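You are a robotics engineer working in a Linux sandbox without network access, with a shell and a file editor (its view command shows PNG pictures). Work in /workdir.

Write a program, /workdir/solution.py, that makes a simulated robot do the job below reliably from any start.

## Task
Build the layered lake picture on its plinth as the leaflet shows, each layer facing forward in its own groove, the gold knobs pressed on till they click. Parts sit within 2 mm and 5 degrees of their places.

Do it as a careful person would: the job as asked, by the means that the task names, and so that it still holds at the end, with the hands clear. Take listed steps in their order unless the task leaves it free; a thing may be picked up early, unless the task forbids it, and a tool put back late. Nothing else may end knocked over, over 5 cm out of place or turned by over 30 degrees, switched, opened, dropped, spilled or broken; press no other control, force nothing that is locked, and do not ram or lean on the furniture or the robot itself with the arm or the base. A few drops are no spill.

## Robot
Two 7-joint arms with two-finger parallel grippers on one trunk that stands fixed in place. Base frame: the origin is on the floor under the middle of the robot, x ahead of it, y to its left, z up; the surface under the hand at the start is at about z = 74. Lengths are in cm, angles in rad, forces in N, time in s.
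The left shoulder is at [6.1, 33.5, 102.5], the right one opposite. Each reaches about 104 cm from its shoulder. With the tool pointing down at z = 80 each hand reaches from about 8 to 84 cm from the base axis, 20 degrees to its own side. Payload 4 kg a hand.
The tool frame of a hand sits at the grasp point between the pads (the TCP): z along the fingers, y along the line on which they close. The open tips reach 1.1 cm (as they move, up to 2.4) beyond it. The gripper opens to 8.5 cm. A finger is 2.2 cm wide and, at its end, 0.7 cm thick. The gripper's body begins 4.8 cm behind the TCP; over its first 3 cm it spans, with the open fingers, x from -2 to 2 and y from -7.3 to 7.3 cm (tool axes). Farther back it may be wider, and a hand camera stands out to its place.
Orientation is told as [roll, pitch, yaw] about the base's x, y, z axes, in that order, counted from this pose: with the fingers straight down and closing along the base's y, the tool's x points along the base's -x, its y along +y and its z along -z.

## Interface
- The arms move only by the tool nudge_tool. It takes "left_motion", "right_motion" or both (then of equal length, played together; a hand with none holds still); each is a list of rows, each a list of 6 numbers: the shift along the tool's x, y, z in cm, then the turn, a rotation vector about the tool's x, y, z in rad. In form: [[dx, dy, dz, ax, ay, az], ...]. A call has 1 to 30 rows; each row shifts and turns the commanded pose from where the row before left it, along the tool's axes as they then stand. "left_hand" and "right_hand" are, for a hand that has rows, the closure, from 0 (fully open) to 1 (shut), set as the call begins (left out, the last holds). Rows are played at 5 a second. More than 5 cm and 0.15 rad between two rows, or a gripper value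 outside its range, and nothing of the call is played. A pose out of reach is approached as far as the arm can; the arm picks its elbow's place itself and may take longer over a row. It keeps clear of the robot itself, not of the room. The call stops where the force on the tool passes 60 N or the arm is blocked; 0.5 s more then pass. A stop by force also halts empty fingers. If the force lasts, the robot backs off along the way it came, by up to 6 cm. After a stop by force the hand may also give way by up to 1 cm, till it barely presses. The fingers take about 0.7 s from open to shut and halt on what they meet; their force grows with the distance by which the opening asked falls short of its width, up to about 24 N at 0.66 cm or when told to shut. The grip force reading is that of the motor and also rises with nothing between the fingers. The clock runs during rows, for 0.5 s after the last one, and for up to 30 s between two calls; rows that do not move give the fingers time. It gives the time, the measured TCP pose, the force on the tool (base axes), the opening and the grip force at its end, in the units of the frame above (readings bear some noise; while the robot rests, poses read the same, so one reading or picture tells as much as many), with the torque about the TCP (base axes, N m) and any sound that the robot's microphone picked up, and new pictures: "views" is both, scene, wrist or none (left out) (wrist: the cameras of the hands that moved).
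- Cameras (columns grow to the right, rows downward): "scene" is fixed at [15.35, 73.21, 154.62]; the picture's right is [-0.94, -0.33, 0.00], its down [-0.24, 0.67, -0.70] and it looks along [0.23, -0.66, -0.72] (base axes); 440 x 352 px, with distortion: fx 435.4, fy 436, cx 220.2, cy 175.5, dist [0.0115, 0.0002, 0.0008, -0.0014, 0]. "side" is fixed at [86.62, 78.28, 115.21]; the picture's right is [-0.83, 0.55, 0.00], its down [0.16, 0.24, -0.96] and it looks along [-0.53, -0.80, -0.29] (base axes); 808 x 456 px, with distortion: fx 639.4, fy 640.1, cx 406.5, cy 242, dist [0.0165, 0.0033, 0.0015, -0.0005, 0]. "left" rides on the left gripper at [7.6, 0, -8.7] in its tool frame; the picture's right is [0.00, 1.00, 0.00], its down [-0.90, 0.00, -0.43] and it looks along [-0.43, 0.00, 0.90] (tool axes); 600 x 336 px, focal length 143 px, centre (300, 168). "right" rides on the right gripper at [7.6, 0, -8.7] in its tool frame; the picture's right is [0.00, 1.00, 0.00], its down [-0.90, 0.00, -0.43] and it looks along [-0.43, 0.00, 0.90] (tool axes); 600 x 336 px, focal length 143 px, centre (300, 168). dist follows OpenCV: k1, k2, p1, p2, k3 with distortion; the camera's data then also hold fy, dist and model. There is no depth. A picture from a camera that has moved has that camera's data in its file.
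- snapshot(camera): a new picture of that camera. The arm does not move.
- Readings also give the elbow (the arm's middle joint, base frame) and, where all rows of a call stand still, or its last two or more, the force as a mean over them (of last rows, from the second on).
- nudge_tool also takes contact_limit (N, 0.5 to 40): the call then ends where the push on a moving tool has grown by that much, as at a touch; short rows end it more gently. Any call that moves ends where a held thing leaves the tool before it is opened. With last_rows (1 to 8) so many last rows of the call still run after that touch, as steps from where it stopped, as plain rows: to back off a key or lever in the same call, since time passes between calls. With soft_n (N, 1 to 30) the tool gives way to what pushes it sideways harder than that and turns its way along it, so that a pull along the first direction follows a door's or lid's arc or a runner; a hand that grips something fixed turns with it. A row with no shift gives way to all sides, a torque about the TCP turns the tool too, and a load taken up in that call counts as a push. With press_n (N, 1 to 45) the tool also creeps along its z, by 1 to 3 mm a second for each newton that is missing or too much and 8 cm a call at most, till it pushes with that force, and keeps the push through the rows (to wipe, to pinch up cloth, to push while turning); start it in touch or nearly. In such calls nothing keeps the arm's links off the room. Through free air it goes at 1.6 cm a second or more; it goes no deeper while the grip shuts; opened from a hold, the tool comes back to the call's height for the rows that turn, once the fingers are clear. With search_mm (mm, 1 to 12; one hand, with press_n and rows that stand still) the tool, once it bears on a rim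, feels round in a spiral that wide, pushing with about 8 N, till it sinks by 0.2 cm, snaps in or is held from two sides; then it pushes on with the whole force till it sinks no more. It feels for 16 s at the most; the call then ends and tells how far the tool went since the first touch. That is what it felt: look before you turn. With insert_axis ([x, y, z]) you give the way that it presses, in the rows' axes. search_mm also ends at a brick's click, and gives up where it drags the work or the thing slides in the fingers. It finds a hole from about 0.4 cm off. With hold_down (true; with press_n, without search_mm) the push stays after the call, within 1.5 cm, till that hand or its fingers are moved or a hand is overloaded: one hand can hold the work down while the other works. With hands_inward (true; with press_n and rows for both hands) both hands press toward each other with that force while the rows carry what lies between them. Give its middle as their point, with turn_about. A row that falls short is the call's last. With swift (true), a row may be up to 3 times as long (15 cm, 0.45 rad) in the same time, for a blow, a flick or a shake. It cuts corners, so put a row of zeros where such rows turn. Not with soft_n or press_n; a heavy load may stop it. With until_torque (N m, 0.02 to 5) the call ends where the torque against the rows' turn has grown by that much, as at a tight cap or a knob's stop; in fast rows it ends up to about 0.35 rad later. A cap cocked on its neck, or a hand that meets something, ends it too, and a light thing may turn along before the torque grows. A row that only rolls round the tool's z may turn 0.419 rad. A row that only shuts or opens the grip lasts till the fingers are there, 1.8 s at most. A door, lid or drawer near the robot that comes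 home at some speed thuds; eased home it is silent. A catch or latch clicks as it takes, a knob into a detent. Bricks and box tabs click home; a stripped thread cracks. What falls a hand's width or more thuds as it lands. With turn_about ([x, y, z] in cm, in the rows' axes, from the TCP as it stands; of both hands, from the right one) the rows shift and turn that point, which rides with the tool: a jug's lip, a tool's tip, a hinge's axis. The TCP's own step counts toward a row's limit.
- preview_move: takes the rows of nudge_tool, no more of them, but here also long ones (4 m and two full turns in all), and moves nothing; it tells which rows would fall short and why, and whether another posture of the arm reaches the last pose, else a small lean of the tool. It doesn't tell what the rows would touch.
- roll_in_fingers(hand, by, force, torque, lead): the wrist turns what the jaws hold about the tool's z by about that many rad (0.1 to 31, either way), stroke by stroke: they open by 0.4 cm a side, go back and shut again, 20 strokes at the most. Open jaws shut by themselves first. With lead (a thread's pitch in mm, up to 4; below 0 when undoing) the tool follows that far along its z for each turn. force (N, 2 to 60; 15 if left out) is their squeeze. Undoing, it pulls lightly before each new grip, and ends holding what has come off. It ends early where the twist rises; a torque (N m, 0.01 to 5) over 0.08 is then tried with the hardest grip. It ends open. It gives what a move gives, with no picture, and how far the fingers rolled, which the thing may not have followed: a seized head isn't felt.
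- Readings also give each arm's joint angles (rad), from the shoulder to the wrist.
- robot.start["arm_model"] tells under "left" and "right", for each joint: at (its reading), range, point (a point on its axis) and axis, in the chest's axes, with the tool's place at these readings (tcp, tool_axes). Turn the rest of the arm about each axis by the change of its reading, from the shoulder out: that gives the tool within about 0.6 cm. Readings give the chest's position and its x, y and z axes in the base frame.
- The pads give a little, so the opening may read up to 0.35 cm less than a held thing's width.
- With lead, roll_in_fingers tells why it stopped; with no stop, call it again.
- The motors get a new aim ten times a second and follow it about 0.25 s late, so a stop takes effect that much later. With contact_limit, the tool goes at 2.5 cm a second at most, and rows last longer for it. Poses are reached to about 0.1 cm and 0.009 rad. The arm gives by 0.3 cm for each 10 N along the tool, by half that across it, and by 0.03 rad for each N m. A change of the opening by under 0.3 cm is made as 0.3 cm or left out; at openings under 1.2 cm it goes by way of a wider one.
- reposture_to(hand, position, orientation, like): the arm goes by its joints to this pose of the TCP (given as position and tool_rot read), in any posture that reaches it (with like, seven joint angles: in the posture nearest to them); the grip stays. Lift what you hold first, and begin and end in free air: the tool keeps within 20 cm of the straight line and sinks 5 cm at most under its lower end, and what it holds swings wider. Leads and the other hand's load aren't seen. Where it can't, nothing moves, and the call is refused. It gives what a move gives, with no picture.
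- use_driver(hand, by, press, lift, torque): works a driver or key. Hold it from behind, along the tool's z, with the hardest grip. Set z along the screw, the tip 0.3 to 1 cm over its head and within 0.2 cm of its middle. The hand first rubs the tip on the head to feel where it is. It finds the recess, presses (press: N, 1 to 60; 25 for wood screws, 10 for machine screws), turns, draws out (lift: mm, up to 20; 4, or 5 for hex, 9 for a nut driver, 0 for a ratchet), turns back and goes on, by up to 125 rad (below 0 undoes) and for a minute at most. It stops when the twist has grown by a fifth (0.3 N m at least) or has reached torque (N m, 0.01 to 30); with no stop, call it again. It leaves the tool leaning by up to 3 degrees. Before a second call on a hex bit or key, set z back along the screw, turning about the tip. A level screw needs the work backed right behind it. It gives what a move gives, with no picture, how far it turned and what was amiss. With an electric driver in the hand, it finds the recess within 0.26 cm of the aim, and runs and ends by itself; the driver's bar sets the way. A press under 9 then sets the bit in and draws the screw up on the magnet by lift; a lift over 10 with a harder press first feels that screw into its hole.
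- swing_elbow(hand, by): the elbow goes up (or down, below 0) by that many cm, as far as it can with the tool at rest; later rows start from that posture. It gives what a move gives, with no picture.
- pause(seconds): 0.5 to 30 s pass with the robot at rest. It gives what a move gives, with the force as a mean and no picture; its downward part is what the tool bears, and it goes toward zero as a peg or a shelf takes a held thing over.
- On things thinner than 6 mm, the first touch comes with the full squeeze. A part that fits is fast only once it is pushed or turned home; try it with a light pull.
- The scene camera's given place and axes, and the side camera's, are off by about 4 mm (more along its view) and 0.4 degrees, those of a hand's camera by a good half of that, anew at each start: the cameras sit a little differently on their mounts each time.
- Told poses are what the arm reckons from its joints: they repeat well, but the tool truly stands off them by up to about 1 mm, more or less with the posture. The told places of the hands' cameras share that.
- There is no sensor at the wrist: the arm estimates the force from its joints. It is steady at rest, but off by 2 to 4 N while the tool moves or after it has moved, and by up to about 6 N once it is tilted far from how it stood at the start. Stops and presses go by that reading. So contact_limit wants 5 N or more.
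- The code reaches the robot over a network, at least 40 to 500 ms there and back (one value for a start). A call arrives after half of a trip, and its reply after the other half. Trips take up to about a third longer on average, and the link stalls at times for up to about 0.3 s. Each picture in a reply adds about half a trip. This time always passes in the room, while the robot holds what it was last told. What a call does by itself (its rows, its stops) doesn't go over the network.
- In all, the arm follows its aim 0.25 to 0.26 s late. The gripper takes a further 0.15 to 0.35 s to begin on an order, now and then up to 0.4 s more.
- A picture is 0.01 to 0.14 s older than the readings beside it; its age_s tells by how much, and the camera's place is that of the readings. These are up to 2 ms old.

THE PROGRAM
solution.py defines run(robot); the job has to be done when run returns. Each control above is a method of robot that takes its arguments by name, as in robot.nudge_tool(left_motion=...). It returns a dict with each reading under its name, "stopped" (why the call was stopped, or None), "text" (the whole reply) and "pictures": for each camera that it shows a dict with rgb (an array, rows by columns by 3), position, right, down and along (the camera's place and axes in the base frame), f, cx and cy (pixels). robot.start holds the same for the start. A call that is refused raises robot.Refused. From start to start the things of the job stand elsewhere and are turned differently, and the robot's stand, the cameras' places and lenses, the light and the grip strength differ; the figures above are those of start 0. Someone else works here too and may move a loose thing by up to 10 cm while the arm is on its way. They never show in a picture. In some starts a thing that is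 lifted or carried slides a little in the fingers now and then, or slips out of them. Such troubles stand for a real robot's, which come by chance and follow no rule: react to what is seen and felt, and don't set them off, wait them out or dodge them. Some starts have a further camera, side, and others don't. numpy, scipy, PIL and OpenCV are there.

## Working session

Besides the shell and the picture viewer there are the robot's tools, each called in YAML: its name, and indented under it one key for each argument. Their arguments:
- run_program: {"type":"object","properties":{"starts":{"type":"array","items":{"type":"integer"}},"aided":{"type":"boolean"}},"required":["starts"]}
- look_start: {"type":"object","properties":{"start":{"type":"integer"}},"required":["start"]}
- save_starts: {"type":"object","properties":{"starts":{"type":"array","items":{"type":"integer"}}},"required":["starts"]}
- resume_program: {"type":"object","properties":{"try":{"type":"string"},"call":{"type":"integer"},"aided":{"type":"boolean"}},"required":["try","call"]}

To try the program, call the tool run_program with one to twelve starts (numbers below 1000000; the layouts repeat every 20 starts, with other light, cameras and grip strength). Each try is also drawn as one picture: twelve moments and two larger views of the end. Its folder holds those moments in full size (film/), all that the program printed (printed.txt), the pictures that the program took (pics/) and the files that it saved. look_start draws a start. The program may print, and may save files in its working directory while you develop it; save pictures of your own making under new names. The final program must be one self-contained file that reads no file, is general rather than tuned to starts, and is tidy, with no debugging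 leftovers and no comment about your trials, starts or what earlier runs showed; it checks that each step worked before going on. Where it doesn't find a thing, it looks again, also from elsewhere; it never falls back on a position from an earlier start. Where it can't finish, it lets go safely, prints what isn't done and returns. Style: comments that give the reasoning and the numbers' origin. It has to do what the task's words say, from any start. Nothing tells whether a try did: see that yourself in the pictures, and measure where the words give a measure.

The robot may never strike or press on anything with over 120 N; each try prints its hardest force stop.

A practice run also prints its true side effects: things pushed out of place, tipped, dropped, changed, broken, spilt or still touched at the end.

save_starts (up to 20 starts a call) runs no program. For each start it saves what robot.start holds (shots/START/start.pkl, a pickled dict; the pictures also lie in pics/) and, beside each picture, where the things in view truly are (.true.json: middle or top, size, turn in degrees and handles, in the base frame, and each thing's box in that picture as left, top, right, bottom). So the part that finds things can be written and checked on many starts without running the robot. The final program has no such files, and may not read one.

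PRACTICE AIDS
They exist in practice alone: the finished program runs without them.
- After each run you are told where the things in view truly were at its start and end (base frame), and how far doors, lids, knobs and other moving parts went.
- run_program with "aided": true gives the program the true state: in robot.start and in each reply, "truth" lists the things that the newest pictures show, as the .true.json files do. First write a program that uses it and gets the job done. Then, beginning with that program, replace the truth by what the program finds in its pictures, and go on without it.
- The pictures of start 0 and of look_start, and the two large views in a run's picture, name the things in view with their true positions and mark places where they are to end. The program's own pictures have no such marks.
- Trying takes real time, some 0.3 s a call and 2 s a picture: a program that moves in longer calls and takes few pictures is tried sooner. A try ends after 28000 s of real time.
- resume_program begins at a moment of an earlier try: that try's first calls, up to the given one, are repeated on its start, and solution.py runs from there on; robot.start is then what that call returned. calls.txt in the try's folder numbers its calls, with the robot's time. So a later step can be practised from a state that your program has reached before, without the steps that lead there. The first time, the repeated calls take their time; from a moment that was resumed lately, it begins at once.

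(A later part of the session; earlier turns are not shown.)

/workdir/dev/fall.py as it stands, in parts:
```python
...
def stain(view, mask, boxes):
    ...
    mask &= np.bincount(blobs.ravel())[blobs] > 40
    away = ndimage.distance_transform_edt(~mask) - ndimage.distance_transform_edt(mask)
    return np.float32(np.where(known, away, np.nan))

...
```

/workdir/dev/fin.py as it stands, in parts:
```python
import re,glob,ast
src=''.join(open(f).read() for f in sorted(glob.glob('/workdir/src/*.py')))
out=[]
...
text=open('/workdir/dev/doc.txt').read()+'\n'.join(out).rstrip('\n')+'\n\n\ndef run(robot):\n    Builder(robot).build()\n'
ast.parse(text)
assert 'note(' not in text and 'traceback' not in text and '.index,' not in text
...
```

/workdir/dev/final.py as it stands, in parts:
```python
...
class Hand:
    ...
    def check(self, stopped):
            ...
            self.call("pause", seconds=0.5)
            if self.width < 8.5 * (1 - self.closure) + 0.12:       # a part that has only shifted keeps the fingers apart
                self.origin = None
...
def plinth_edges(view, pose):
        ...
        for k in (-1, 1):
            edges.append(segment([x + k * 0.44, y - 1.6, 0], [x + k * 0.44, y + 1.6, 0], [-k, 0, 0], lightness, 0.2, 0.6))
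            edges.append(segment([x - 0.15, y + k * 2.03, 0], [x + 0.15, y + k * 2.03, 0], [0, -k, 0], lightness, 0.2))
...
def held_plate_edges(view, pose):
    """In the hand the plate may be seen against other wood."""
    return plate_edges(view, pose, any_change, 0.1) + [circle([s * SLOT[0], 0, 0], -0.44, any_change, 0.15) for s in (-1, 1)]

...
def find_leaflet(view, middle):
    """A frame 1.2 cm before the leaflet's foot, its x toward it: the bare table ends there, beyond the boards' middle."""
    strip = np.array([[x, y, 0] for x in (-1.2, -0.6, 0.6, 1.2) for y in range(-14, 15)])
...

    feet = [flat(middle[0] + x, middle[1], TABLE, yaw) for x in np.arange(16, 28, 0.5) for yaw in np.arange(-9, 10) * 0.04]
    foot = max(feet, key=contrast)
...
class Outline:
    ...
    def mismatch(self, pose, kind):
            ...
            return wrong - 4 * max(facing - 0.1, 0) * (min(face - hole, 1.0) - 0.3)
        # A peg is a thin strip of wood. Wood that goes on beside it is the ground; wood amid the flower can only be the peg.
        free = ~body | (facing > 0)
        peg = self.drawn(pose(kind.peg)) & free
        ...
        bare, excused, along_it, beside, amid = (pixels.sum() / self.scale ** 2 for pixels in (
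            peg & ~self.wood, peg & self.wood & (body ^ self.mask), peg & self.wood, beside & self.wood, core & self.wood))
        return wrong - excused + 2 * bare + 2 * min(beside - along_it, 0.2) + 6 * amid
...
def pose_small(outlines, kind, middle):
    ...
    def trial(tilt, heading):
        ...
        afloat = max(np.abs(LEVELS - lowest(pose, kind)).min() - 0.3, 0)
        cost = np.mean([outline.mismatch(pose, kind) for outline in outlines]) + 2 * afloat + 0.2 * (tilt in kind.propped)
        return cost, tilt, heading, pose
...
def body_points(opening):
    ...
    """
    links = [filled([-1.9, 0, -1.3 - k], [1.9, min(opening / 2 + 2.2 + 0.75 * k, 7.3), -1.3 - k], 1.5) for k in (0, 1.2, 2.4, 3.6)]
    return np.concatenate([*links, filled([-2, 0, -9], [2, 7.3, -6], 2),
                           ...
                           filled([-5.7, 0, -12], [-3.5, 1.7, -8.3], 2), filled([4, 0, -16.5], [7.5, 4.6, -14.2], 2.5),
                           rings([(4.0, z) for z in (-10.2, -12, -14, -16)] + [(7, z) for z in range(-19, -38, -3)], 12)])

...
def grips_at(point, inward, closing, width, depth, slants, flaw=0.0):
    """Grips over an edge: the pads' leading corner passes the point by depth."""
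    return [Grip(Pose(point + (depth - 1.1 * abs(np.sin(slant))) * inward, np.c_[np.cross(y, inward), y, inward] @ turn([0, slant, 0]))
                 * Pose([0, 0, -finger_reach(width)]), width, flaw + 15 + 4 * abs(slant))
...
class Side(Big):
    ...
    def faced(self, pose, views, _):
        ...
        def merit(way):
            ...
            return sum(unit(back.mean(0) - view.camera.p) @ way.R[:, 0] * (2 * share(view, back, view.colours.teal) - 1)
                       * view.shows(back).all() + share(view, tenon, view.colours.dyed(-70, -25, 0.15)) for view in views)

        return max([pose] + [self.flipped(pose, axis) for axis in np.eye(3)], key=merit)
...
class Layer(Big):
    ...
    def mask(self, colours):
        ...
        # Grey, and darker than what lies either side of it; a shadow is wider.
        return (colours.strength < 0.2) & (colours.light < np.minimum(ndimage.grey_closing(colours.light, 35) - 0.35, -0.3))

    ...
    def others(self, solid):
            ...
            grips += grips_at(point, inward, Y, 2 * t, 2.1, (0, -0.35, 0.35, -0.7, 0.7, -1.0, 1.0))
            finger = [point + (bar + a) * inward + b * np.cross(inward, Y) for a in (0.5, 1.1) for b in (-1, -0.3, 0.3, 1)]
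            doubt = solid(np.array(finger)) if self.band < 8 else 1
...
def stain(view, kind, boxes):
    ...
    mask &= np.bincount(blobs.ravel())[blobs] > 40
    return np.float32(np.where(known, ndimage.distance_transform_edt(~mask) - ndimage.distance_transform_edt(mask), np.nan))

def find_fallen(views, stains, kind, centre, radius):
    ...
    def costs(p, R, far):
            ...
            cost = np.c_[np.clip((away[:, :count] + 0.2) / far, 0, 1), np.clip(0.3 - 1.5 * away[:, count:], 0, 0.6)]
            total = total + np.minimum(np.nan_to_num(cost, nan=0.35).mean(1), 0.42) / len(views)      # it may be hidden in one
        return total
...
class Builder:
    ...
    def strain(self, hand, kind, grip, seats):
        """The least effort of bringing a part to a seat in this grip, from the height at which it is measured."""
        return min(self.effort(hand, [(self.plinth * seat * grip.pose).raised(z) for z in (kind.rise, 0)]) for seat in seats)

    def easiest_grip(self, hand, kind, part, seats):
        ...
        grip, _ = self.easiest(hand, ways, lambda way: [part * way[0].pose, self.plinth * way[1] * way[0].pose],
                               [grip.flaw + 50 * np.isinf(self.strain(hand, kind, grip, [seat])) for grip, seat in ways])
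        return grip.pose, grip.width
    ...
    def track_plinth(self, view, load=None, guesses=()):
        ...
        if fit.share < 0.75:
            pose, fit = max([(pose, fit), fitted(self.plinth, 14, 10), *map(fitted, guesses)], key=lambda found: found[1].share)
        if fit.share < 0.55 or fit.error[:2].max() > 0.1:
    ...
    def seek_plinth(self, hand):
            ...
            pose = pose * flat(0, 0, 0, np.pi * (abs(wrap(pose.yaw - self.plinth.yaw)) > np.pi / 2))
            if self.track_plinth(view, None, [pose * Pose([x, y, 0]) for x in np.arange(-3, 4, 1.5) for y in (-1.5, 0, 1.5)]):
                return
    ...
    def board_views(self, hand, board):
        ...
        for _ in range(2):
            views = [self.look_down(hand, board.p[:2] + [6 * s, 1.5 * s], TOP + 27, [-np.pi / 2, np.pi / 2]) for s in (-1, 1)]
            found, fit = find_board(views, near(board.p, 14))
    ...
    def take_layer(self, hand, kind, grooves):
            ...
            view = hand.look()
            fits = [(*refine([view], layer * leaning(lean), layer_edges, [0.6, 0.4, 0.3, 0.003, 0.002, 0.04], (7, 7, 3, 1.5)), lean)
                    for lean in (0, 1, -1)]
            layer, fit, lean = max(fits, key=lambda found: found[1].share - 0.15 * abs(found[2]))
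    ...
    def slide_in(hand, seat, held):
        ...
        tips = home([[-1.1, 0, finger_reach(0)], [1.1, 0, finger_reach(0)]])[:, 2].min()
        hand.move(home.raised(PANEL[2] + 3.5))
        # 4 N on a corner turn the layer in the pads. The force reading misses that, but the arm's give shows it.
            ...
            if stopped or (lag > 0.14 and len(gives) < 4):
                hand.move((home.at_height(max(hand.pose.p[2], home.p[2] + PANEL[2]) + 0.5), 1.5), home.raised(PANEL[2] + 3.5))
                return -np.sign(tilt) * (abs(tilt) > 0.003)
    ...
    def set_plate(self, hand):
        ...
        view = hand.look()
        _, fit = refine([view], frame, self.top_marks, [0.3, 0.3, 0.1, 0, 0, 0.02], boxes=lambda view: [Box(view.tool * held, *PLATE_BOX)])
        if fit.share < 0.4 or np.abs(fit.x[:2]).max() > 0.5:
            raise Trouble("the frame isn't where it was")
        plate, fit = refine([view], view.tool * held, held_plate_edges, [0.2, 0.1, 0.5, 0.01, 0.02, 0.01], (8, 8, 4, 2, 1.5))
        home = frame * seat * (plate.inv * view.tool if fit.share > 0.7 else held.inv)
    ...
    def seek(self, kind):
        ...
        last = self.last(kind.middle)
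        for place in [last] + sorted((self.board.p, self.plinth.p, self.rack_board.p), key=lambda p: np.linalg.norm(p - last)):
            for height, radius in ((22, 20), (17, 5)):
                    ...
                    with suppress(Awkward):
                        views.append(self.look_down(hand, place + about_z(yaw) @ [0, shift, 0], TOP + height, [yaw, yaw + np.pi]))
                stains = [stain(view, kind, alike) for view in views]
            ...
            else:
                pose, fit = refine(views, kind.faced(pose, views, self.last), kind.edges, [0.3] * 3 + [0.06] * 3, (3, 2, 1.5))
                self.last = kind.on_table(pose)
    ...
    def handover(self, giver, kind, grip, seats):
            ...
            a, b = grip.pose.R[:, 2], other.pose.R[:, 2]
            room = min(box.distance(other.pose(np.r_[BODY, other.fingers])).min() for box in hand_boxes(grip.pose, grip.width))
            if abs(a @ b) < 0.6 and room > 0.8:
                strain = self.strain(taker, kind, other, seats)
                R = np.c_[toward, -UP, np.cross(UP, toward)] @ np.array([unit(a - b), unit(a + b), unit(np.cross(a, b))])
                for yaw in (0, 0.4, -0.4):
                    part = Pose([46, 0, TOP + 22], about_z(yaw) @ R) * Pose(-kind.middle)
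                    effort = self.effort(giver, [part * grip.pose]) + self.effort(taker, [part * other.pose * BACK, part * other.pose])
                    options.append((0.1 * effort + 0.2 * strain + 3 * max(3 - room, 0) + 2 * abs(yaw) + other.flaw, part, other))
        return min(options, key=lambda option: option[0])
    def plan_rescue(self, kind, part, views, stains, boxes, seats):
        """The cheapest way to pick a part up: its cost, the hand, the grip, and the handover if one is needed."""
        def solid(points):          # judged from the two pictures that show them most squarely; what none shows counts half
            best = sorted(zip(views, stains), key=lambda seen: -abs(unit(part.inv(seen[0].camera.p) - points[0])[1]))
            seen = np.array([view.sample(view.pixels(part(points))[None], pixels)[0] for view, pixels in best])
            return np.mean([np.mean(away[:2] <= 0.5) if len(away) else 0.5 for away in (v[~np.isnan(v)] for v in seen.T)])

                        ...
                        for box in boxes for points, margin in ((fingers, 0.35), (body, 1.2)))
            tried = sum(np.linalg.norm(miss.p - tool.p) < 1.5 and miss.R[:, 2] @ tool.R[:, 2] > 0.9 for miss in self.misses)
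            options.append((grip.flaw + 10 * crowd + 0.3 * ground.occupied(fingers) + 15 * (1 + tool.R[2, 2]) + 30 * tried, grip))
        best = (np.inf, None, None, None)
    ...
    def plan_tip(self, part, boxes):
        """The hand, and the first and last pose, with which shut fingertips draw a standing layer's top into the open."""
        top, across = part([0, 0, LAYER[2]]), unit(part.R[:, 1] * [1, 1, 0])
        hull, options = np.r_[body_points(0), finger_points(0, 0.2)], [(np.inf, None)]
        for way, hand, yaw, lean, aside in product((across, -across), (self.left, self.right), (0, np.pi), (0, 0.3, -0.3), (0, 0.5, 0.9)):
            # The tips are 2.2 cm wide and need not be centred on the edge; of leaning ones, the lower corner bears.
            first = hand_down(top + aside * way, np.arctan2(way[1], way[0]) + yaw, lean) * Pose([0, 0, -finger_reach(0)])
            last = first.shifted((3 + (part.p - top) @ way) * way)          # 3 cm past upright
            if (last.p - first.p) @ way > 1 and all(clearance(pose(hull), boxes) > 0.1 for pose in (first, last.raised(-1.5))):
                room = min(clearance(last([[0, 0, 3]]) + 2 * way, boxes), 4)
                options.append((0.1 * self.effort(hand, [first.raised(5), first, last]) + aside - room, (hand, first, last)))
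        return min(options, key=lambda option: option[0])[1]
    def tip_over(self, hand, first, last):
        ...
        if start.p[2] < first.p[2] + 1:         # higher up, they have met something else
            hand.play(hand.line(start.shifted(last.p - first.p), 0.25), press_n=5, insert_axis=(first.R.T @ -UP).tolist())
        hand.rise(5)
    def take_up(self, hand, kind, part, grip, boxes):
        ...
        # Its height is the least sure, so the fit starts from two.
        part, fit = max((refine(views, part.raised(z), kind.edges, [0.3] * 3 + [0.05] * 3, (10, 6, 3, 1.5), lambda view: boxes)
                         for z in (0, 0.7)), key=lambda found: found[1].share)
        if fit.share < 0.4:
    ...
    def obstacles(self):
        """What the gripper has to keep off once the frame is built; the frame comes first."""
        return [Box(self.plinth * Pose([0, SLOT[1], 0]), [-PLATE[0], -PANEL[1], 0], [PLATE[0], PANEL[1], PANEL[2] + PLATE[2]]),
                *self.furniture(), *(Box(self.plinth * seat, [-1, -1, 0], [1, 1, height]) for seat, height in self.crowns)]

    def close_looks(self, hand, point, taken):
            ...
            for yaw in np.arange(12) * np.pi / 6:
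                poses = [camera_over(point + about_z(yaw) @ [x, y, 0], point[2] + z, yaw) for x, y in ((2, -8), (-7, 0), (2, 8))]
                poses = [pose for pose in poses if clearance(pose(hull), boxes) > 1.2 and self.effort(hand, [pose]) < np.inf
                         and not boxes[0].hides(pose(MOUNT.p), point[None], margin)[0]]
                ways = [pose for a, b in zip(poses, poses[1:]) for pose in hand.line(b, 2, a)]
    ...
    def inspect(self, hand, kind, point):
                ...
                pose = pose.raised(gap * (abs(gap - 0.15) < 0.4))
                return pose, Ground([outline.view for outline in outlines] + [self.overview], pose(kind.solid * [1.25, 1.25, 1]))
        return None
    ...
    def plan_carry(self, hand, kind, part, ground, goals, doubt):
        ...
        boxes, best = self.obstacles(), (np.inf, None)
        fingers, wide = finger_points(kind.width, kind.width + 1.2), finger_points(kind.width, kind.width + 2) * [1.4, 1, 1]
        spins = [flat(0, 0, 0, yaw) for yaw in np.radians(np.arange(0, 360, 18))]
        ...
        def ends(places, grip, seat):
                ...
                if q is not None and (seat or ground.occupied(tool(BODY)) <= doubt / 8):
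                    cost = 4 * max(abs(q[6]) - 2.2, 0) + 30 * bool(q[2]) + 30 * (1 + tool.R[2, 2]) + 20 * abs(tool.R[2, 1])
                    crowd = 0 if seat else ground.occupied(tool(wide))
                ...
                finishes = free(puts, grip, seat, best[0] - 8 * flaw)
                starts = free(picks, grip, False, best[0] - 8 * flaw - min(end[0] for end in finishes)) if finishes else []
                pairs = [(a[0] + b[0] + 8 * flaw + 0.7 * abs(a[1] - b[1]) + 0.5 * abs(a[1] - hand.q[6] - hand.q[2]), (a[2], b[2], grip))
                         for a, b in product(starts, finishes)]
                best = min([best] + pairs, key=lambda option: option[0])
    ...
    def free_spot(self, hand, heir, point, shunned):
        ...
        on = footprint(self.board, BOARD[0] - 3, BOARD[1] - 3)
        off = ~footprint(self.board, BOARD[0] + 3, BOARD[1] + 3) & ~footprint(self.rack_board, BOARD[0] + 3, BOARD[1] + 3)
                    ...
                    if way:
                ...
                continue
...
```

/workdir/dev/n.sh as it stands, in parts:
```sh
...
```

```bash
cd /workdir; python3 - <<'E'
t=open('dev/final.py').read().split('\n')
print(sum(len(l)>120 for l in t), sum(len(l)>125 for l in t))
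for i,l in enumerate(t):
    if len(l)>120: print(i+1,len(l),l.strip()[:60])
E
cat dev/lint.py; python3 dev/lint.py dev/final.py; python3 -m pyflakes dev/final.py 2>&1 | head
```

```text
58 26
266 121 if self.width < 8.5 * (1 - self.closure) + 0.12:       # a p
684 122 edges.append(segment([x + k * 0.44, y - 1.6, 0], [x + k * 0.
797 125 return plate_edges(view, pose, any_change, 0.1) + [circle([s
933 122 """A frame 1.2 cm before the leaflet's foot, its x toward it
941 123 feet = [flat(middle[0] + x, middle[1], TABLE, yaw) for x in 
1103 125 # A peg is a thin strip of wood. Wood that goes on beside it
1109 123 peg & ~self.wood, peg & self.wood & (body ^ self.mask), peg 
1132 122 cost = np.mean([outline.mismatch(pose, kind) for outline in 
1192 131 links = [filled([-1.9, 0, -1.3 - k], [1.9, min(opening / 2 +
1196 122 rings([(4.0, z) for z in (-10.2, -12, -14, -16)] + [(7, z) f
1339 135 return [Grip(Pose(point + (depth - 1.1 * abs(np.sin(slant)))
1404 122 * view.shows(back).all() + share(view, tenon, view.colours.d
1445 124 return (colours.strength < 0.2) & (colours.light < np.minimu
1463 123 finger = [point + (bar + a) * inward + b * np.cross(inward, 
1516 124 return np.float32(np.where(known, ndimage.distance_transform
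1532 127 total = total + np.minimum(np.nan_to_num(cost, nan=0.35).mea
1650 125 return min(self.effort(hand, [(self.plinth * seat * grip.pos
1656 121 [grip.flaw + 50 * np.isinf(self.strain(hand, kind, grip, [se
1688 128 pose, fit = max([(pose, fit), fitted(self.plinth, 14, 10), *
1700 126 if self.track_plinth(view, None, [pose * Pose([x, y, 0]) for
1767 126 views = [self.look_down(hand, board.p[:2] + [6 * s, 1.5 * s]
1914 132 fits = [(*refine([view], layer * leaning(lean), layer_edges,
1966 126 hand.move((home.at_height(max(hand.pose.p[2], home.p[2] + PA
2039 139 _, fit = refine([view], frame, self.top_marks, [0.3, 0.3, 0.
2042 125 plate, fit = refine([view], view.tool * held, held_plate_edg
2090 127 for place in [last] + sorted((self.board.p, self.plinth.p, s
2096 130 views.append(self.look_down(hand, place + about_z(yaw) @ [0,
2103 126 pose, fit = refine(views, kind.faced(pose, views, self.last)
2117 127 room = min(box.distance(other.pose(np.r_[BODY, other.fingers
2120 121 R = np.c_[toward, -UP, np.cross(UP, toward)] @ np.array([uni
2123 135 effort = self.effort(giver, [part * grip.pose]) + self.effor
2124 129 options.append((0.1 * effort + 0.2 * strain + 3 * max(3 - ro
2129 124 def solid(points):          # judged from the two pictures t
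2132 122 return np.mean([np.mean(away[:2] <= 0.5) if len(away) else 0
2145 124 tried = sum(np.linalg.norm(miss.p - tool.p) < 1.5 and miss.R
2146 130 options.append((grip.flaw + 10 * crowd + 0.3 * ground.occupi
2160 122 """The hand, and the first and last pose, with which shut fi
2163 138 for way, hand, yaw, lean, aside in product((across, -across)
2165 121 first = hand_down(top + aside * way, np.arctan2(way[1], way[
2167 127 if (last.p - first.p) @ way > 1 and all(clearance(pose(hull)
2169 125 options.append((0.1 * self.effort(hand, [first.raised(5), fi
2178 122 hand.play(hand.line(start.shifted(last.p - first.p), 0.25), 
2190 127 part, fit = max((refine(views, part.raised(z), kind.edges, [
2236 127 return [Box(self.plinth * Pose([0, SLOT[1], 0]), [-PLATE[0],
2237 123 *self.furniture(), *(Box(self.plinth * seat, [-1, -1, 0], [1
2245 129 poses = [camera_over(point + about_z(yaw) @ [x, y, 0], point
2246 124 poses = [pose for pose in poses if clearance(pose(hull), box
2251 124 extra.append(z + 6 * (3 - len(poses)) + sum(8 * np.cos(yaw -
2290 129 return pose, Ground([outline.view for outline in outlines] +
2334 124 fingers, wide = finger_points(kind.width, kind.width + 1.2),
2352 123 cost = 4 * max(abs(q[6]) - 2.2, 0) + 30 * bool(q[2]) + 30 * 
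2384 123 starts = free(picks, grip, False, best[0] - 8 * flaw - min(e
2385 136 pairs = [(a[0] + b[0] + 8 * flaw + 0.7 * abs(a[1] - b[1]) + 
2408 122 off = ~footprint(self.board, BOARD[0] + 3, BOARD[1] + 3) & ~
2463 131 way = carry(hand, part, puts) and carry(hand, part, [put for
2477 131 if clearance(track, boxes) < clearance(track[:1], boxes) - 0
2488 124 and ground.occupied(poses[0](tips)) < 8 and self_clear(poses
2527 128 view = self.hover(hand, lambda plinth: [self.lookout(hand, K
import ast,builtins,symtable,sys,re
f=sys.argv[1] if len(sys.argv)>1 else 'solution.py'; src=open(f).read(); tree=ast.parse(src)
top=symtable.symtable(src,f,'exec'); known={s.get_name() for s in top.get_symbols() if s.is_assigned() or s.is_imported() or s.is_namespace()}|set(dir(builtins))
def walk(t):
    for s in t.get_symbols():
        if s.is_referenced() and s.is_global() and s.get_name() not in known: print('UNDEFINED',s.get_name(),'in',t.get_name(),t.get_lineno())
    for c in t.get_children(): walk(c)
def kids(t):
    for c in t.get_children(): yield c; yield from kids(c)
walk(top)
stored={n.attr for n in ast.walk(tree) if isinstance(n,ast.Attribute) and isinstance(n.ctx,ast.Store)}
defs={n.name for n in ast.walk(tree) if isinstance(n,(ast.FunctionDef,ast.ClassDef))}
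cls={t.id for c in ast.walk(tree) if isinstance(c,ast.ClassDef) for a in c.body if isinstance(a,ast.Assign) for x in a.targets for t in ast.walk(x) if isinstance(t,ast.Name)}
loads=[n for n in ast.walk(tree) if isinstance(n,ast.Attribute) and isinstance(n.ctx,ast.Load)]
for n in loads:
    if isinstance(n.value,ast.Name) and n.value.id in('self','hand','kind','view','outline','Knob') and n.attr not in stored|defs|cls: print('NO ATTRIBUTE',n.value.id,n.attr,n.lineno)
used={n.attr for n in loads}|{n.id for n in ast.walk(tree) if isinstance(n,ast.Name) and isinstance(n.ctx,ast.Load)}
print('never used:',sorted(x for x in (defs|stored|cls|(known-set(dir(builtins))))-used if not x.startswith('__')))
# argument counts of calls to own functions and methods
sig={}
for c in ast.walk(tree):
    if isinstance(c,(ast.Module,ast.ClassDef)):
        for d in c.body:
            if isinstance(d,ast.FunctionDef):
                k=isinstance(c,ast.ClassDef) and not any(getattr(x,'id','')=='staticmethod' for x in d.decorator_list)
                a=d.args; n=len(a.args)-k; sig.setdefault(d.name,[]).append((n-len(a.defaults),99 if a.vararg else n))
for n in ast.walk(tree):
    if isinstance(n,ast.Call) and not any(isinstance(a,ast.Starred) for a in n.args):
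        name=n.func.id if isinstance(n.func,ast.Name) else n.func.attr if isinstance(n.func,ast.Attribute) and getattr(n.func.value,'id','')!='np' else None
        if name in sig and name!='inv' and not any(lo<=len(n.args)+len(n.keywords) and len(n.args)<=hi for lo,hi in sig[name]): print('ARGS',name,n.lineno)

for d in ast.walk(tree):
    if isinstance(d,ast.FunctionDef):
        st={n.id for n in ast.walk(d) if isinstance(n,ast.Name) and isinstance(n.ctx,ast.Store)}|{a.arg for a in d.args.args}
        ld={n.id for n in ast.walk(d) if isinstance(n,ast.Name) and isinstance(n.ctx,ast.Load)}
        if st-ld-{'_','self'}: print('unused in',d.name,st-ld-{'_','self'})
never used: ['run']
unused in cue {'view'}
unused in seek {'fit'}
unused in place_knob {'fit'}
unused in set_rose {'fit'}
python3.13: No module named pyflakes
```

```bash
cd /workdir; sh dev/n.sh 038_start470 "== set_rose" 40 170; echo; sh dev/n.sh 038_start478 "== set_rose" 50 170
```

```text
== set_rose ['green rose', 1] right 288 t466
  small green rose 70 [ 29.58 -23.02  75.75] [0. 0. 1.] cost 1.31 lead 1.66
  way None [31.68 -2.19 75.65] lean 22 pick 23 put 22 True [0.   0.   1.61]
   #296 t484 repos r {'hand': 'right'} [ 29.67 -23.59  96.69] F [ 0.9  1.9 -0.2] w 3.43  [-0.04  0.06  0.02  2.17 -0.41  1.1  -0.97]
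  before grip [ 0.04 -0.03 -0.04]
  gripped 2.28 17 N [-0.01 -0.   -0.02]
  ~true in hand 72 pegged paper rose [0.17 0.07 2.37] tilt 0
  ~true in hand 73 pegged paper rose [ 0.25 -0.11  2.27] tilt 0
  plinth 73 [-0.03  0.15 -0.03] -0.09 [0.02 0.02] 68 71
  front 73 [ 0.   -0.01 -0.02] -0.01588440798530905 [0.02 0.02] 82 90
  rim 0.01
   #313 t520 nudge r {'press_n': 9, 'insert_axis': [0.3820374716330875, -0.001848292435237403, 0.9241449854234302], 'search_mm': 4} [31.68 -1.31 79.03] F [1.7 0.  1.7] w 
  search [0.08 0.36 0.48] 0.83 0.71
  rose top 0.09
== set_rose ['pink rose', -1] right 319 t530
  small pink rose 76 [ 36.7  -18.62  75.49] [0.52 0.71 0.47] cost 0.97 lead 1.23
  way None [39.72 -2.45 75.65] lean 45 pick 22 put 45 True [-0.4   0.    2.21]
  before grip [-0.04  0.04  0.02]
  gripped 2.33 17 N [-0.04  0.04 -0.02]
  ~true in hand 78 pegged paper rose [0.02 0.02 2.86] tilt 62
!! set_rose out of the right hand's reach 335 
  ~true in hand 79 pegged paper rose [ 0.03 -0.02  2.88] tilt 62
== set_rose ['pink rose', -1] left 342 t572
  small pink rose 83 [ 36.88 -18.28  75.54] [0.48 0.74 0.47] cost 1.08 lead 1.29
  way left [ 30.71 -27.89  75.12] lean 60 pick 2 put 2 True [0.   0.   1.31]
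  before grip [0.05 0.08 0.05]
  gripped 2.23 17 N [ 0.09 -0.03 -0.03]
  ~true in hand 85 pegged paper rose [ 0.65 -0.07  1.8 ] tilt 62
  small pink rose 88 [ 31.57 -27.14  75.57] [0.59 0.66 0.47] cost 0.73 lead 1.40
  way None [39.72 -2.45 75.65] lean 38 pick 24 put 37 True [0.   0.   1.76]
  before grip [0.1  0.08 0.02]
  gripped 2.23 17 N [0.03 0.   0.02]
  ~true in hand 90 pegged paper rose [ 0.53 -0.06  2.51] tilt 62
  ~true in hand 91 pegged paper rose [0.32 0.07 2.5 ] tilt 2
  plinth 91 [ 0.17 -0.28  0.09] -0.23 [0.02 0.02] 94 108
  front 91 [0.   0.04 0.05] -0.016490566800810177 [0.02 0.03] 88 96
  rim 0.02
   #389 t675 nudge l {'press_n': 9, 'insert_axis': [0.6075719302125279, 0.001588528260342171, 0.7942630711519885], 'search_mm': 4} [39.57 -1.05 78.98] F [ 3.2 -0.9  2.8] 
  search [-0.07  0.14  0.38] 0.94 0.72
  rose top -0.02

== set_rose ['green rose', 1] right 274 t536
  small green rose 70 [ 35.84 -35.22  75.71] [0. 0. 1.] cost 1.57 lead 0.69
  way None [53.5  -3.46 75.65] lean 22 pick 22 put 22 True [0.   0.   1.61]
  before grip [-0.04 -0.12 -0.13]
  gripped 2.32 14 N [ 0.02 -0.01  0.04]
  ~true in hand 72 pegged paper rose [0.28 0.15 2.26] tilt 0
  ~true in hand 73 pegged paper rose [0.19 0.1  2.25] tilt 1
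  plinth 73 [ 0.02  0.13 -0.14] -0.28 [0.02 0.02] 73 80
  front 73 [-0.   -0.06 -0.07] 0.019385469347268407 [0.02 0.02] 71 89
  rim 0.07
   #298 t588 nudge r {'press_n': 9, 'insert_axis': [0.38296142729405946, -2.7755575615628914e-17, 0.9237643342351427], 'search_mm': 4} [53.59 -4.01 79.06] F [ 0.  -1.1  1
  search [0.05 0.   0.56] 0.81 0.77
  rose top 0.15
== set_rose ['pink rose', -1] right 304 t599
  small pink rose 76 [ 47.37 -12.08  75.11] [ 0. -0. -1.] cost 0.63 lead 3.58
  way right [ 43.14 -28.34  76.55] lean 135 pick 45 put 45 False [0.8  0.   2.06]
  before grip [ 0.04 -0.02 -0.09]
  gripped 2.29 14 N [-0.02  0.03  0.03]
  ~true in hand 78 pegged paper rose [0.18 0.02 1.63] tilt 178
   #321 t647 nudge r {} [ 48.27 -12.21  94.32] F [-0.1 -1.1 -0.7] w 2.29 right hand out of reach, approached as far as the arm can: row 5 (row 5: joint 6 at its end (1 is
!! set_rose the right hand fell short of its aim 323 
  ~true in hand 79 pegged paper rose [ 0.17 -0.03  1.63] tilt 178
== set_rose ['pink rose', -1] left 333 t696
   #334 t698 nudge r {} [ 48.16 -12.18  94.78] F [ 0.9 -2.2  0. ] w 3.47 right hand out of reach, approached as far as the arm can: row 1 (row 1: joint 6 at its end (1 is
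   #337 t702 nudge r {} [ 48.16 -12.15  95.17] F [ 1.  -1.9 -1. ] w 3.47 right hand out of reach, approached as far as the arm can: row 1 (row 1: joint 6 at its end (1 is
   #338 t706 repos r {'hand': 'right'} [ 42.   -51.56 105.15] F [-2.4 -1.4 -0.1] w 3.47  [-0.47  0.24  0.01  1.57  0.    1.34 -0.3 ]
  small pink rose 83 [ 47.19 -12.06  75.37] [ 0. -0. -1.] cost 0.64 lead 3.36
  way right [ 34.   -11.04  75.97] lean 135 pick 45 put 33 True [-0.8   0.    2.06]
  before grip [-0.02 -0.07 -0.01]
  gripped 2.32 13 N [-0.03 -0.03 -0.05]
  ~true in hand 85 pegged paper rose [-0.35  0.13  1.51] tilt 180
!! set_rose the pink rose is easier for the other hand 361 
== set_rose ['pink rose', -1] right 363 t780
  small pink rose 90 [ 34.16 -11.61  74.7 ] [ 0.05 -0.88  0.47] cost 1.16 lead 1.14
  way None [45.68 -5.17 75.65] lean 38 pick 24 put 37 False [0.   0.   1.76]
  before grip [ 0.04 -0.09 -0.1 ]
  gripped 2.23 14 N [ 0.    0.01 -0.01]
  ~true in hand 92 pegged paper rose [-0.46  0.19  2.45] tilt 62
  ~true in hand 93 pegged paper rose [-0.52 -0.19  2.44] tilt 1
  plinth 93 [ 0.03  0.07 -0.09] 0.20 [0.01 0.01] 117 143
  front 93 [-0.01 -0.18 -0.03] -0.30504243664111397 [0.02 0.03] 36 42
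  rim 0.06
   #390 t840 nudge r {'press_n': 9, 'insert_axis': [-0.6099519865457456, -5.551115123125783e-17, 0.7924383724359256], 'search_mm': 4} [45.91 -6.34 78.98] F [ 0.5 -1.6  3.
  search [ 0.04 -0.04  0.45] 0.91 0.76
  rose top 0.06
   before swing [-0.51  1.23 -1.35  1.81  0.79  0.78  0.84]
   #397 t855 swing r {'hand': 'right', 'by': 30} [45.8  -6.26 84.29] F [ 0.6 -1.4  2.7] w 0.0 right hand out of reach, approached as far as the arm can: row 1 [ 0.05  0.7
```

```bash
cd /workdir; cp -r src bak/src_1715; cp dev/final.py /tmp/final_before.py; cat > /tmp/wrap.py <<'E'
import glob,re
files={f:open(f).read() for f in sorted(glob.glob('/workdir/src/*.py'))}
def rep(old,new):
    hits=[f for f,t in files.items() if old in t]
    assert len(hits)==1 and files[hits[0]].count(old)==1,(old,hits)
    files[hits[0]]=files[hits[0]].replace(old,new)
def brk(before,after):
    """break the line between these two pieces, aligning with the innermost open bracket"""
    old=before+' '+after
    hits=[f for f,t in files.items() if old in t]
    assert len(hits)==1 and files[hits[0]].count(old)==1,(old,hits)
    t=files[hits[0]]; i=t.index(old)+len(before); s=t.rfind('\n',0,i)+1
    stack=[]
    for k,c in enumerate(t[s:i]):
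        if c in '([{': stack.append(k)
        elif c in ')]}' and stack: stack.pop()
    col=stack[-1]+1 if stack else len(t[s:i])-len(t[s:i].lstrip())
    files[hits[0]]=t[:i]+'\n'+' '*col+t[i+1:]
rep("+ 0.12:       # a part that has only shifted keeps the fingers apart","+ 0.12:       # a part that only shifted keeps the fingers apart")
brk("[x + k * 0.44, y + 1.6, 0], [-k, 0, 0],","lightness, 0.2, 0.6")
rep("    return plate_edges(view, pose, any_change, 0.1) + [circle([s * SLOT[0], 0, 0], -0.44, any_change, 0.15) for s in (-1, 1)]",
    "    return (plate_edges(view, pose, any_change, 0.1)\n            + [circle([s * SLOT[0], 0, 0], -0.44, any_change, 0.15) for s in (-1, 1)])")
rep("A frame 1.2 cm before the leaflet's foot, its x toward it: the bare table ends there, beyond the boards' middle.","A frame 1.2 cm before the leaflet's foot, its x toward it: beyond the boards, the bare table ends there.")
brk("feet = [flat(middle[0] + x, middle[1], TABLE, yaw)","for x in np.arange(16")
rep("# A peg is a thin strip of wood. Wood that goes on beside it is the ground; wood amid the flower can only be the peg.",
    "# A peg is a thin strip of wood. Wood that goes on beside it is the ground;\n        # wood amid the flower can only be the peg.")
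brk("peg & self.wood & (body ^ self.mask), peg & self.wood,","beside & self.wood")
rep("        cost = np.mean([outline.mismatch(pose, kind) for outline in outlines]) + 2 * afloat + 0.2 * (tilt in kind.propped)",
    "        cost = (np.mean([outline.mismatch(pose, kind) for outline in outlines])\n                + 2 * afloat + 0.2 * (tilt in kind.propped))")
brk("7.3), -1.3 - k], 1.5)","for k in (0, 1.2")
rep("rings([(4.0, z) for z in (-10.2, -12, -14, -16)] + [(7, z) for z in range(-19, -38, -3)], 12)])","rings([(4.0, z) for z in (-10.2, -12, -14, -16)]\n                                 + [(7, z) for z in range(-19, -38, -3)], 12)])")
brk("abs(np.sin(slant))) * inward,","np.c_[np.cross(y, inward)")
rep("* view.shows(back).all() + share(view, tenon, view.colours.dyed(-70, -25, 0.15)) for view in views)","* view.shows(back).all() + share(view, tenon, view.colours.dyed(-70, -25, 0.15))\n                       for view in views)")
rep("        return (colours.strength < 0.2) & (colours.light < np.minimum(ndimage.grey_closing(colours.light, 35) - 0.35, -0.3))",
    "        return ((colours.strength < 0.2)\n                & (colours.light < np.minimum(ndimage.grey_closing(colours.light, 35) - 0.35, -0.3)))")
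brk("b * np.cross(inward, Y)","for a in (0.5, 1.1)")
rep("    return np.float32(np.where(known, ndimage.distance_transform_edt(~mask) - ndimage.distance_transform_edt(mask), np.nan))",
    "    away = ndimage.distance_transform_edt(~mask) - ndimage.distance_transform_edt(mask)\n    return np.float32(np.where(known, away, np.nan))")
rep("            total = total + np.minimum(np.nan_to_num(cost, nan=0.35).mean(1), 0.42) / len(views)      # it may be hidden in one",
    "            # The part may be hidden in one picture, so none has more say than this.\n            total = total + np.minimum(np.nan_to_num(cost, nan=0.35).mean(1), 0.42) / len(views)")
brk("for z in (kind.rise, 0)])","for seat in seats)")
brk("np.isinf(self.strain(hand, kind, grip, [seat]))","for grip, seat in ways")
brk("*map(fitted, guesses)],","key=lambda found")
rep("            if self.track_plinth(view, None, [pose * Pose([x, y, 0]) for x in np.arange(-3, 4, 1.5) for y in (-1.5, 0, 1.5)]):",
    "            guesses = [pose * Pose([x, y, 0]) for x in np.arange(-3, 4, 1.5) for y in (-1.5, 0, 1.5)]\n            if self.track_plinth(view, None, guesses):")
brk("TOP + 27, [-np.pi / 2, np.pi / 2])","for s in (-1, 1)]")
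rep("            fits = [(*refine([view], layer * leaning(lean), layer_edges, [0.6, 0.4, 0.3, 0.003, 0.002, 0.04], (7, 7, 3, 1.5)), lean)\n                    for lean in (0, 1, -1)]",
    "            fits = [(*refine([view], layer * leaning(lean), layer_edges, [0.6, 0.4, 0.3, 0.003, 0.002, 0.04],\n                             (7, 7, 3, 1.5)), lean) for lean in (0, 1, -1)]")
brk("home.p[2] + PANEL[2]) + 0.5), 1.5),","home.raised(PANEL[2] + 3.5))")
brk("[0.3, 0.3, 0.1, 0, 0, 0.02],","boxes=lambda view")
brk("[0.2, 0.1, 0.5, 0.01, 0.02, 0.01],","(8, 8, 4, 2, 1.5))")
rep("        for place in [last] + sorted((self.board.p, self.plinth.p, self.rack_board.p), key=lambda p: np.linalg.norm(p - last)):",
    "        others = sorted((self.board.p, self.plinth.p, self.rack_board.p), key=lambda p: np.linalg.norm(p - last))\n        for place in [last] + others:")
brk("about_z(yaw) @ [0, shift, 0], TOP + height,","[yaw, yaw + np.pi]))")
brk("kind.faced(pose, views, self.last), kind.edges,","[0.3] * 3 + [0.06] * 3")
brk("other.fingers])).min()","for box in hand_boxes")
rep("                R = np.c_[toward, -UP, np.cross(UP, toward)] @ np.array([unit(a - b), unit(a + b), unit(np.cross(a, b))])",
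    "                R = (np.c_[toward, -UP, np.cross(UP, toward)]\n                     @ np.array([unit(a - b), unit(a + b), unit(np.cross(a, b))]))")
rep("                    effort = self.effort(giver, [part * grip.pose]) + self.effort(taker, [part * other.pose * BACK, part * other.pose])\n                    options.append((0.1 * effort + 0.2 * strain + 3 * max(3 - room, 0) + 2 * abs(yaw) + other.flaw, part, other))",
    "                    effort = (self.effort(giver, [part * grip.pose])\n                              + self.effort(taker, [part * other.pose * BACK, part * other.pose]))\n                    cost = 0.1 * effort + 0.2 * strain + 3 * max(3 - room, 0) + 2 * abs(yaw) + other.flaw\n                    options.append((cost, part, other))")
rep("        def solid(points):          # judged from the two pictures that show them most squarely; what none shows counts half\n",
    "        def solid(points):\n            \"\"\"Judged from the two pictures that show the points most squarely; what none shows counts half.\"\"\"\n")
brk("if len(away) else 0.5","for away in (v[")
brk("@ tool.R[:, 2] > 0.9","for miss in self.misses)\n            options")
rep("            options.append((grip.flaw + 10 * crowd + 0.3 * ground.occupied(fingers) + 15 * (1 + tool.R[2, 2]) + 30 * tried, grip))",
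    "            cost = grip.flaw + 10 * crowd + 0.3 * ground.occupied(fingers) + 15 * (1 + tool.R[2, 2]) + 30 * tried\n            options.append((cost, grip))")
rep("The hand, and the first and last pose, with which shut fingertips draw a standing layer's top into the open.","The hand, and its first and last pose, for shut fingertips to draw a standing layer's top into the open.")
brk("(self.left, self.right), (0, np.pi),","(0, 0.3, -0.3), (0, 0.5, 0.9)")
rep("            first = hand_down(top + aside * way, np.arctan2(way[1], way[0]) + yaw, lean) * Pose([0, 0, -finger_reach(0)])",
    "            first = (hand_down(top + aside * way, np.arctan2(way[1], way[0]) + yaw, lean)\n                     * Pose([0, 0, -finger_reach(0)]))")
rep("            if (last.p - first.p) @ way > 1 and all(clearance(pose(hull), boxes) > 0.1 for pose in (first, last.raised(-1.5))):",
    "            if ((last.p - first.p) @ way > 1\n                    and all(clearance(pose(hull), boxes) > 0.1 for pose in (first, last.raised(-1.5)))):")
rep("                options.append((0.1 * self.effort(hand, [first.raised(5), first, last]) + aside - room, (hand, first, last)))",
    "                cost = 0.1 * self.effort(hand, [first.raised(5), first, last]) + aside - room\n                options.append((cost, (hand, first, last)))")
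brk("0.25), press_n=5,","insert_axis=(first")
rep("        part, fit = max((refine(views, part.raised(z), kind.edges, [0.3] * 3 + [0.05] * 3, (10, 6, 3, 1.5), lambda view: boxes)\n                         for z in (0, 0.7)), key=lambda found: found[1].share)",
    "        part, fit = max((refine(views, part.raised(z), kind.edges, [0.3] * 3 + [0.05] * 3, (10, 6, 3, 1.5),\n                                lambda view: boxes) for z in (0, 0.7)), key=lambda found: found[1].share)")
rep("""        return [Box(self.plinth * Pose([0, SLOT[1], 0]), [-PLATE[0], -PANEL[1], 0], [PLATE[0], PANEL[1], PANEL[2] + PLATE[2]]),
                *self.furniture(), *(Box(self.plinth * seat, [-1, -1, 0], [1, 1, height]) for seat, height in self.crowns)]""",
"""        frame = Box(self.plinth * Pose([0, SLOT[1], 0]), [-PLATE[0], -PANEL[1], 0],
                    [PLATE[0], PANEL[1], PANEL[2] + PLATE[2]])
        crowns = [Box(self.plinth * seat, [-1, -1, 0], [1, 1, height]) for seat, height in self.crowns]
        return [frame, *self.furniture(), *crowns]""")
brk("point[2] + z, yaw)","for x, y in ((2, -8)")
rep("""                poses = [pose for pose in poses if clearance(pose(hull), boxes) > 1.2 and self.effort(hand, [pose]) < np.inf
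""","""                poses = [pose for pose in poses
                         if clearance(pose(hull), boxes) > 1.2 and self.effort(hand, [pose]) < np.inf
""")
brk("extra.append(z + 6 * (3 - len(poses))","+ sum(8 * np.cos")
brk("+ [self.overview],","pose(kind.solid * [1.25")
rep("        fingers, wide = finger_points(kind.width, kind.width + 1.2), finger_points(kind.width, kind.width + 2) * [1.4, 1, 1]",
    "        fingers = finger_points(kind.width, kind.width + 1.2)\n        wide = finger_points(kind.width, kind.width + 2) * [1.4, 1, 1]")
rep("                    cost = 4 * max(abs(q[6]) - 2.2, 0) + 30 * bool(q[2]) + 30 * (1 + tool.R[2, 2]) + 20 * abs(tool.R[2, 1])",
    "                    cost = (4 * max(abs(q[6]) - 2.2, 0) + 30 * bool(q[2])\n                            + 30 * (1 + tool.R[2, 2]) + 20 * abs(tool.R[2, 1]))")
rep("""                starts = free(picks, grip, False, best[0] - 8 * flaw - min(end[0] for end in finishes)) if finishes else []
                pairs = [(a[0] + b[0] + 8 * flaw + 0.7 * abs(a[1] - b[1]) + 0.5 * abs(a[1] - hand.q[6] - hand.q[2]), (a[2], b[2], grip))
                         for a, b in product(starts, finishes)]""",
"""                if not finishes:
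                    continue
                starts = free(picks, grip, False, best[0] - 8 * flaw - min(end[0] for end in finishes))
                pairs = [(a[0] + b[0] + 8 * flaw + 0.7 * abs(a[1] - b[1]) + 0.5 * abs(a[1] - hand.q[6] - hand.q[2]),
                          (a[2], b[2], grip)) for a, b in product(starts, finishes)]""")
rep("        off = ~footprint(self.board, BOARD[0] + 3, BOARD[1] + 3) & ~footprint(self.rack_board, BOARD[0] + 3, BOARD[1] + 3)",
    "        off = (~footprint(self.board, BOARD[0] + 3, BOARD[1] + 3)\n               & ~footprint(self.rack_board, BOARD[0] + 3, BOARD[1] + 3))")
rep("                    way = carry(hand, part, puts) and carry(hand, part, [put for put, end in zip(puts, ends) if onward(heir, end)])",
    "                    way = (carry(hand, part, puts)\n                           and carry(hand, part, [put for put, end in zip(puts, ends) if onward(heir, end)]))")
rep("            if clearance(track, boxes) < clearance(track[:1], boxes) - 0.15 or track[-1, 0] < min(self.board.p[0] - 16, middle[0]):",
    "            if (clearance(track, boxes) < clearance(track[:1], boxes) - 0.15\n                    or track[-1, 0] < min(self.board.p[0] - 16, middle[0])):")
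rep("and ground.occupied(poses[0](tips)) < 8 and self_clear(poses[0]) and self.effort(hand, poses) < np.inf):","and ground.occupied(poses[0](tips)) < 8 and self_clear(poses[0])\n                    and self.effort(hand, poses) < np.inf):")
rep("[self.lookout(hand, Knob, plinth * seat * grip)], held, [-1, -1, 0], [1, 1, 3.5])","[self.lookout(hand, Knob, plinth * seat * grip)],\n                          held, [-1, -1, 0], [1, 1, 3.5])")
for f,t in files.items(): open(f,'w').write(t)
E
python3 /tmp/wrap.py && python3 - <<'E'
import re
p='/workdir/dev/fin.py'; t=open(p).read()
t=t.replace("ast.parse(text)","for a in ('pose, fit = refine(views, kind.faced','plate, fit = refine([view], self.plinth * top','plinth, fit = refine([view], self.plinth, plinth_edges'):\n    assert text.count(a)==1,a\n    text=text.replace(a,a.replace(', fit =',', _ ='))\ntext=text.replace('kind.edges,\\n'+' '*35+'[0.3] * 3 + [0.06]','kind.edges,\\n'+' '*33+'[0.3] * 3 + [0.06]')\nast.parse(text)").replace("len(l)>125","len(l)>120")
open(p,'w').write(t)
E
python3 dev/fin.py; python3 dev/lint.py dev/final.py; python3 - <<'E'
import ast,difflib
a=ast.unparse(ast.parse(open('/tmp/final_before.py').read())).split('\n'); b=ast.unparse(ast.parse(open('/workdir/dev/final.py').read())).split('\n')
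for l in difflib.unified_diff(a,b,n=0,lineterm=''):
    if not l.startswith('@@'): print(l[:200])
E
```

```text
2715 lines; long: []
never used: ['run']
unused in cue {'view'}
--- 
+++ 
-    """A frame 1.2 cm before the leaflet's foot, its x toward it: the bare table ends there, beyond the boards' middle."""
+    """A frame 1.2 cm before the leaflet's foot, its x toward it: beyond the boards, the bare table ends there."""
-    return np.float32(np.where(known, ndimage.distance_transform_edt(~mask) - ndimage.distance_transform_edt(mask), np.nan))
+    away = ndimage.distance_transform_edt(~mask) - ndimage.distance_transform_edt(mask)
+    return np.float32(np.where(known, away, np.nan))
-            if self.track_plinth(view, None, [pose * Pose([x, y, 0]) for x in np.arange(-3, 4, 1.5) for y in (-1.5, 0, 1.5)]):
+            guesses = [pose * Pose([x, y, 0]) for x in np.arange(-3, 4, 1.5) for y in (-1.5, 0, 1.5)]
+            if self.track_plinth(view, None, guesses):
-        for place in [last] + sorted((self.board.p, self.plinth.p, self.rack_board.p), key=lambda p: np.linalg.norm(p - last)):
+        others = sorted((self.board.p, self.plinth.p, self.rack_board.p), key=lambda p: np.linalg.norm(p - last))
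+        for place in [last] + others:
-                pose, fit = refine(views, kind.faced(pose, views, self.last), kind.edges, [0.3] * 3 + [0.06] * 3, (3, 2, 1.5))
+                pose, _ = refine(views, kind.faced(pose, views, self.last), kind.edges, [0.3] * 3 + [0.06] * 3, (3, 2, 1.5))
-                    options.append((0.1 * effort + 0.2 * strain + 3 * max(3 - room, 0) + 2 * abs(yaw) + other.flaw, part, other))
+                    cost = 0.1 * effort + 0.2 * strain + 3 * max(3 - room, 0) + 2 * abs(yaw) + other.flaw
+                    options.append((cost, part, other))
+            """Judged from the two pictures that show the points most squarely; what none shows counts half."""
-            options.append((grip.flaw + 10 * crowd + 0.3 * ground.occupied(fingers) + 15 * (1 + tool.R[2, 2]) + 30 * tried, grip))
+            cost = grip.flaw + 10 * crowd + 0.3 * ground.occupied(fingers) + 15 * (1 + tool.R[2, 2]) + 30 * tried
+            options.append((cost, grip))
-        """The hand, and the first and last pose, with which shut fingertips draw a standing layer's top into the open."""
+        """The hand, and its first and last pose, for shut fingertips to draw a standing layer's top into the open."""
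-                options.append((0.1 * self.effort(hand, [first.raised(5), first, last]) + aside - room, (hand, first, last)))
+                cost = 0.1 * self.effort(hand, [first.raised(5), first, last]) + aside - room
+                options.append((cost, (hand, first, last)))
-        return [Box(self.plinth * Pose([0, SLOT[1], 0]), [-PLATE[0], -PANEL[1], 0], [PLATE[0], PANEL[1], PANEL[2] + PLATE[2]]), *self.furniture(), *(Box(self.plinth * seat, [-1, -1, 0], [1, 1, height
+        frame = Box(self.plinth * Pose([0, SLOT[1], 0]), [-PLATE[0], -PANEL[1], 0], [PLATE[0], PANEL[1], PANEL[2] + PLATE[2]])
+        crowns = [Box(self.plinth * seat, [-1, -1, 0], [1, 1, height]) for seat, height in self.crowns]
+        return [frame, *self.furniture(), *crowns]
-        fingers, wide = (finger_points(kind.width, kind.width + 1.2), finger_points(kind.width, kind.width + 2) * [1.4, 1, 1])
+        fingers = finger_points(kind.width, kind.width + 1.2)
+        wide = finger_points(kind.width, kind.width + 2) * [1.4, 1, 1]
-                starts = free(picks, grip, False, best[0] - 8 * flaw - min((end[0] for end in finishes))) if finishes else []
+                if not finishes:
+                    continue
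+                starts = free(picks, grip, False, best[0] - 8 * flaw - min((end[0] for end in finishes)))
-        plate, fit = refine([view], self.plinth * top, fitted_plate_edges, [0.15, 0.15, 0.03, 0, 0, 0.01], (3, 1.5))
+        plate, _ = refine([view], self.plinth * top, fitted_plate_edges, [0.15, 0.15, 0.03, 0, 0, 0.01], (3, 1.5))
-        plinth, fit = refine([view], self.plinth, plinth_edges, [0.15, 0.15, 0.03, 0, 0, 0.01], (3, 1.5), self.boxes)
+        plinth, _ = refine([view], self.plinth, plinth_edges, [0.15, 0.15, 0.03, 0, 0, 0.01], (3, 1.5), self.boxes)
```

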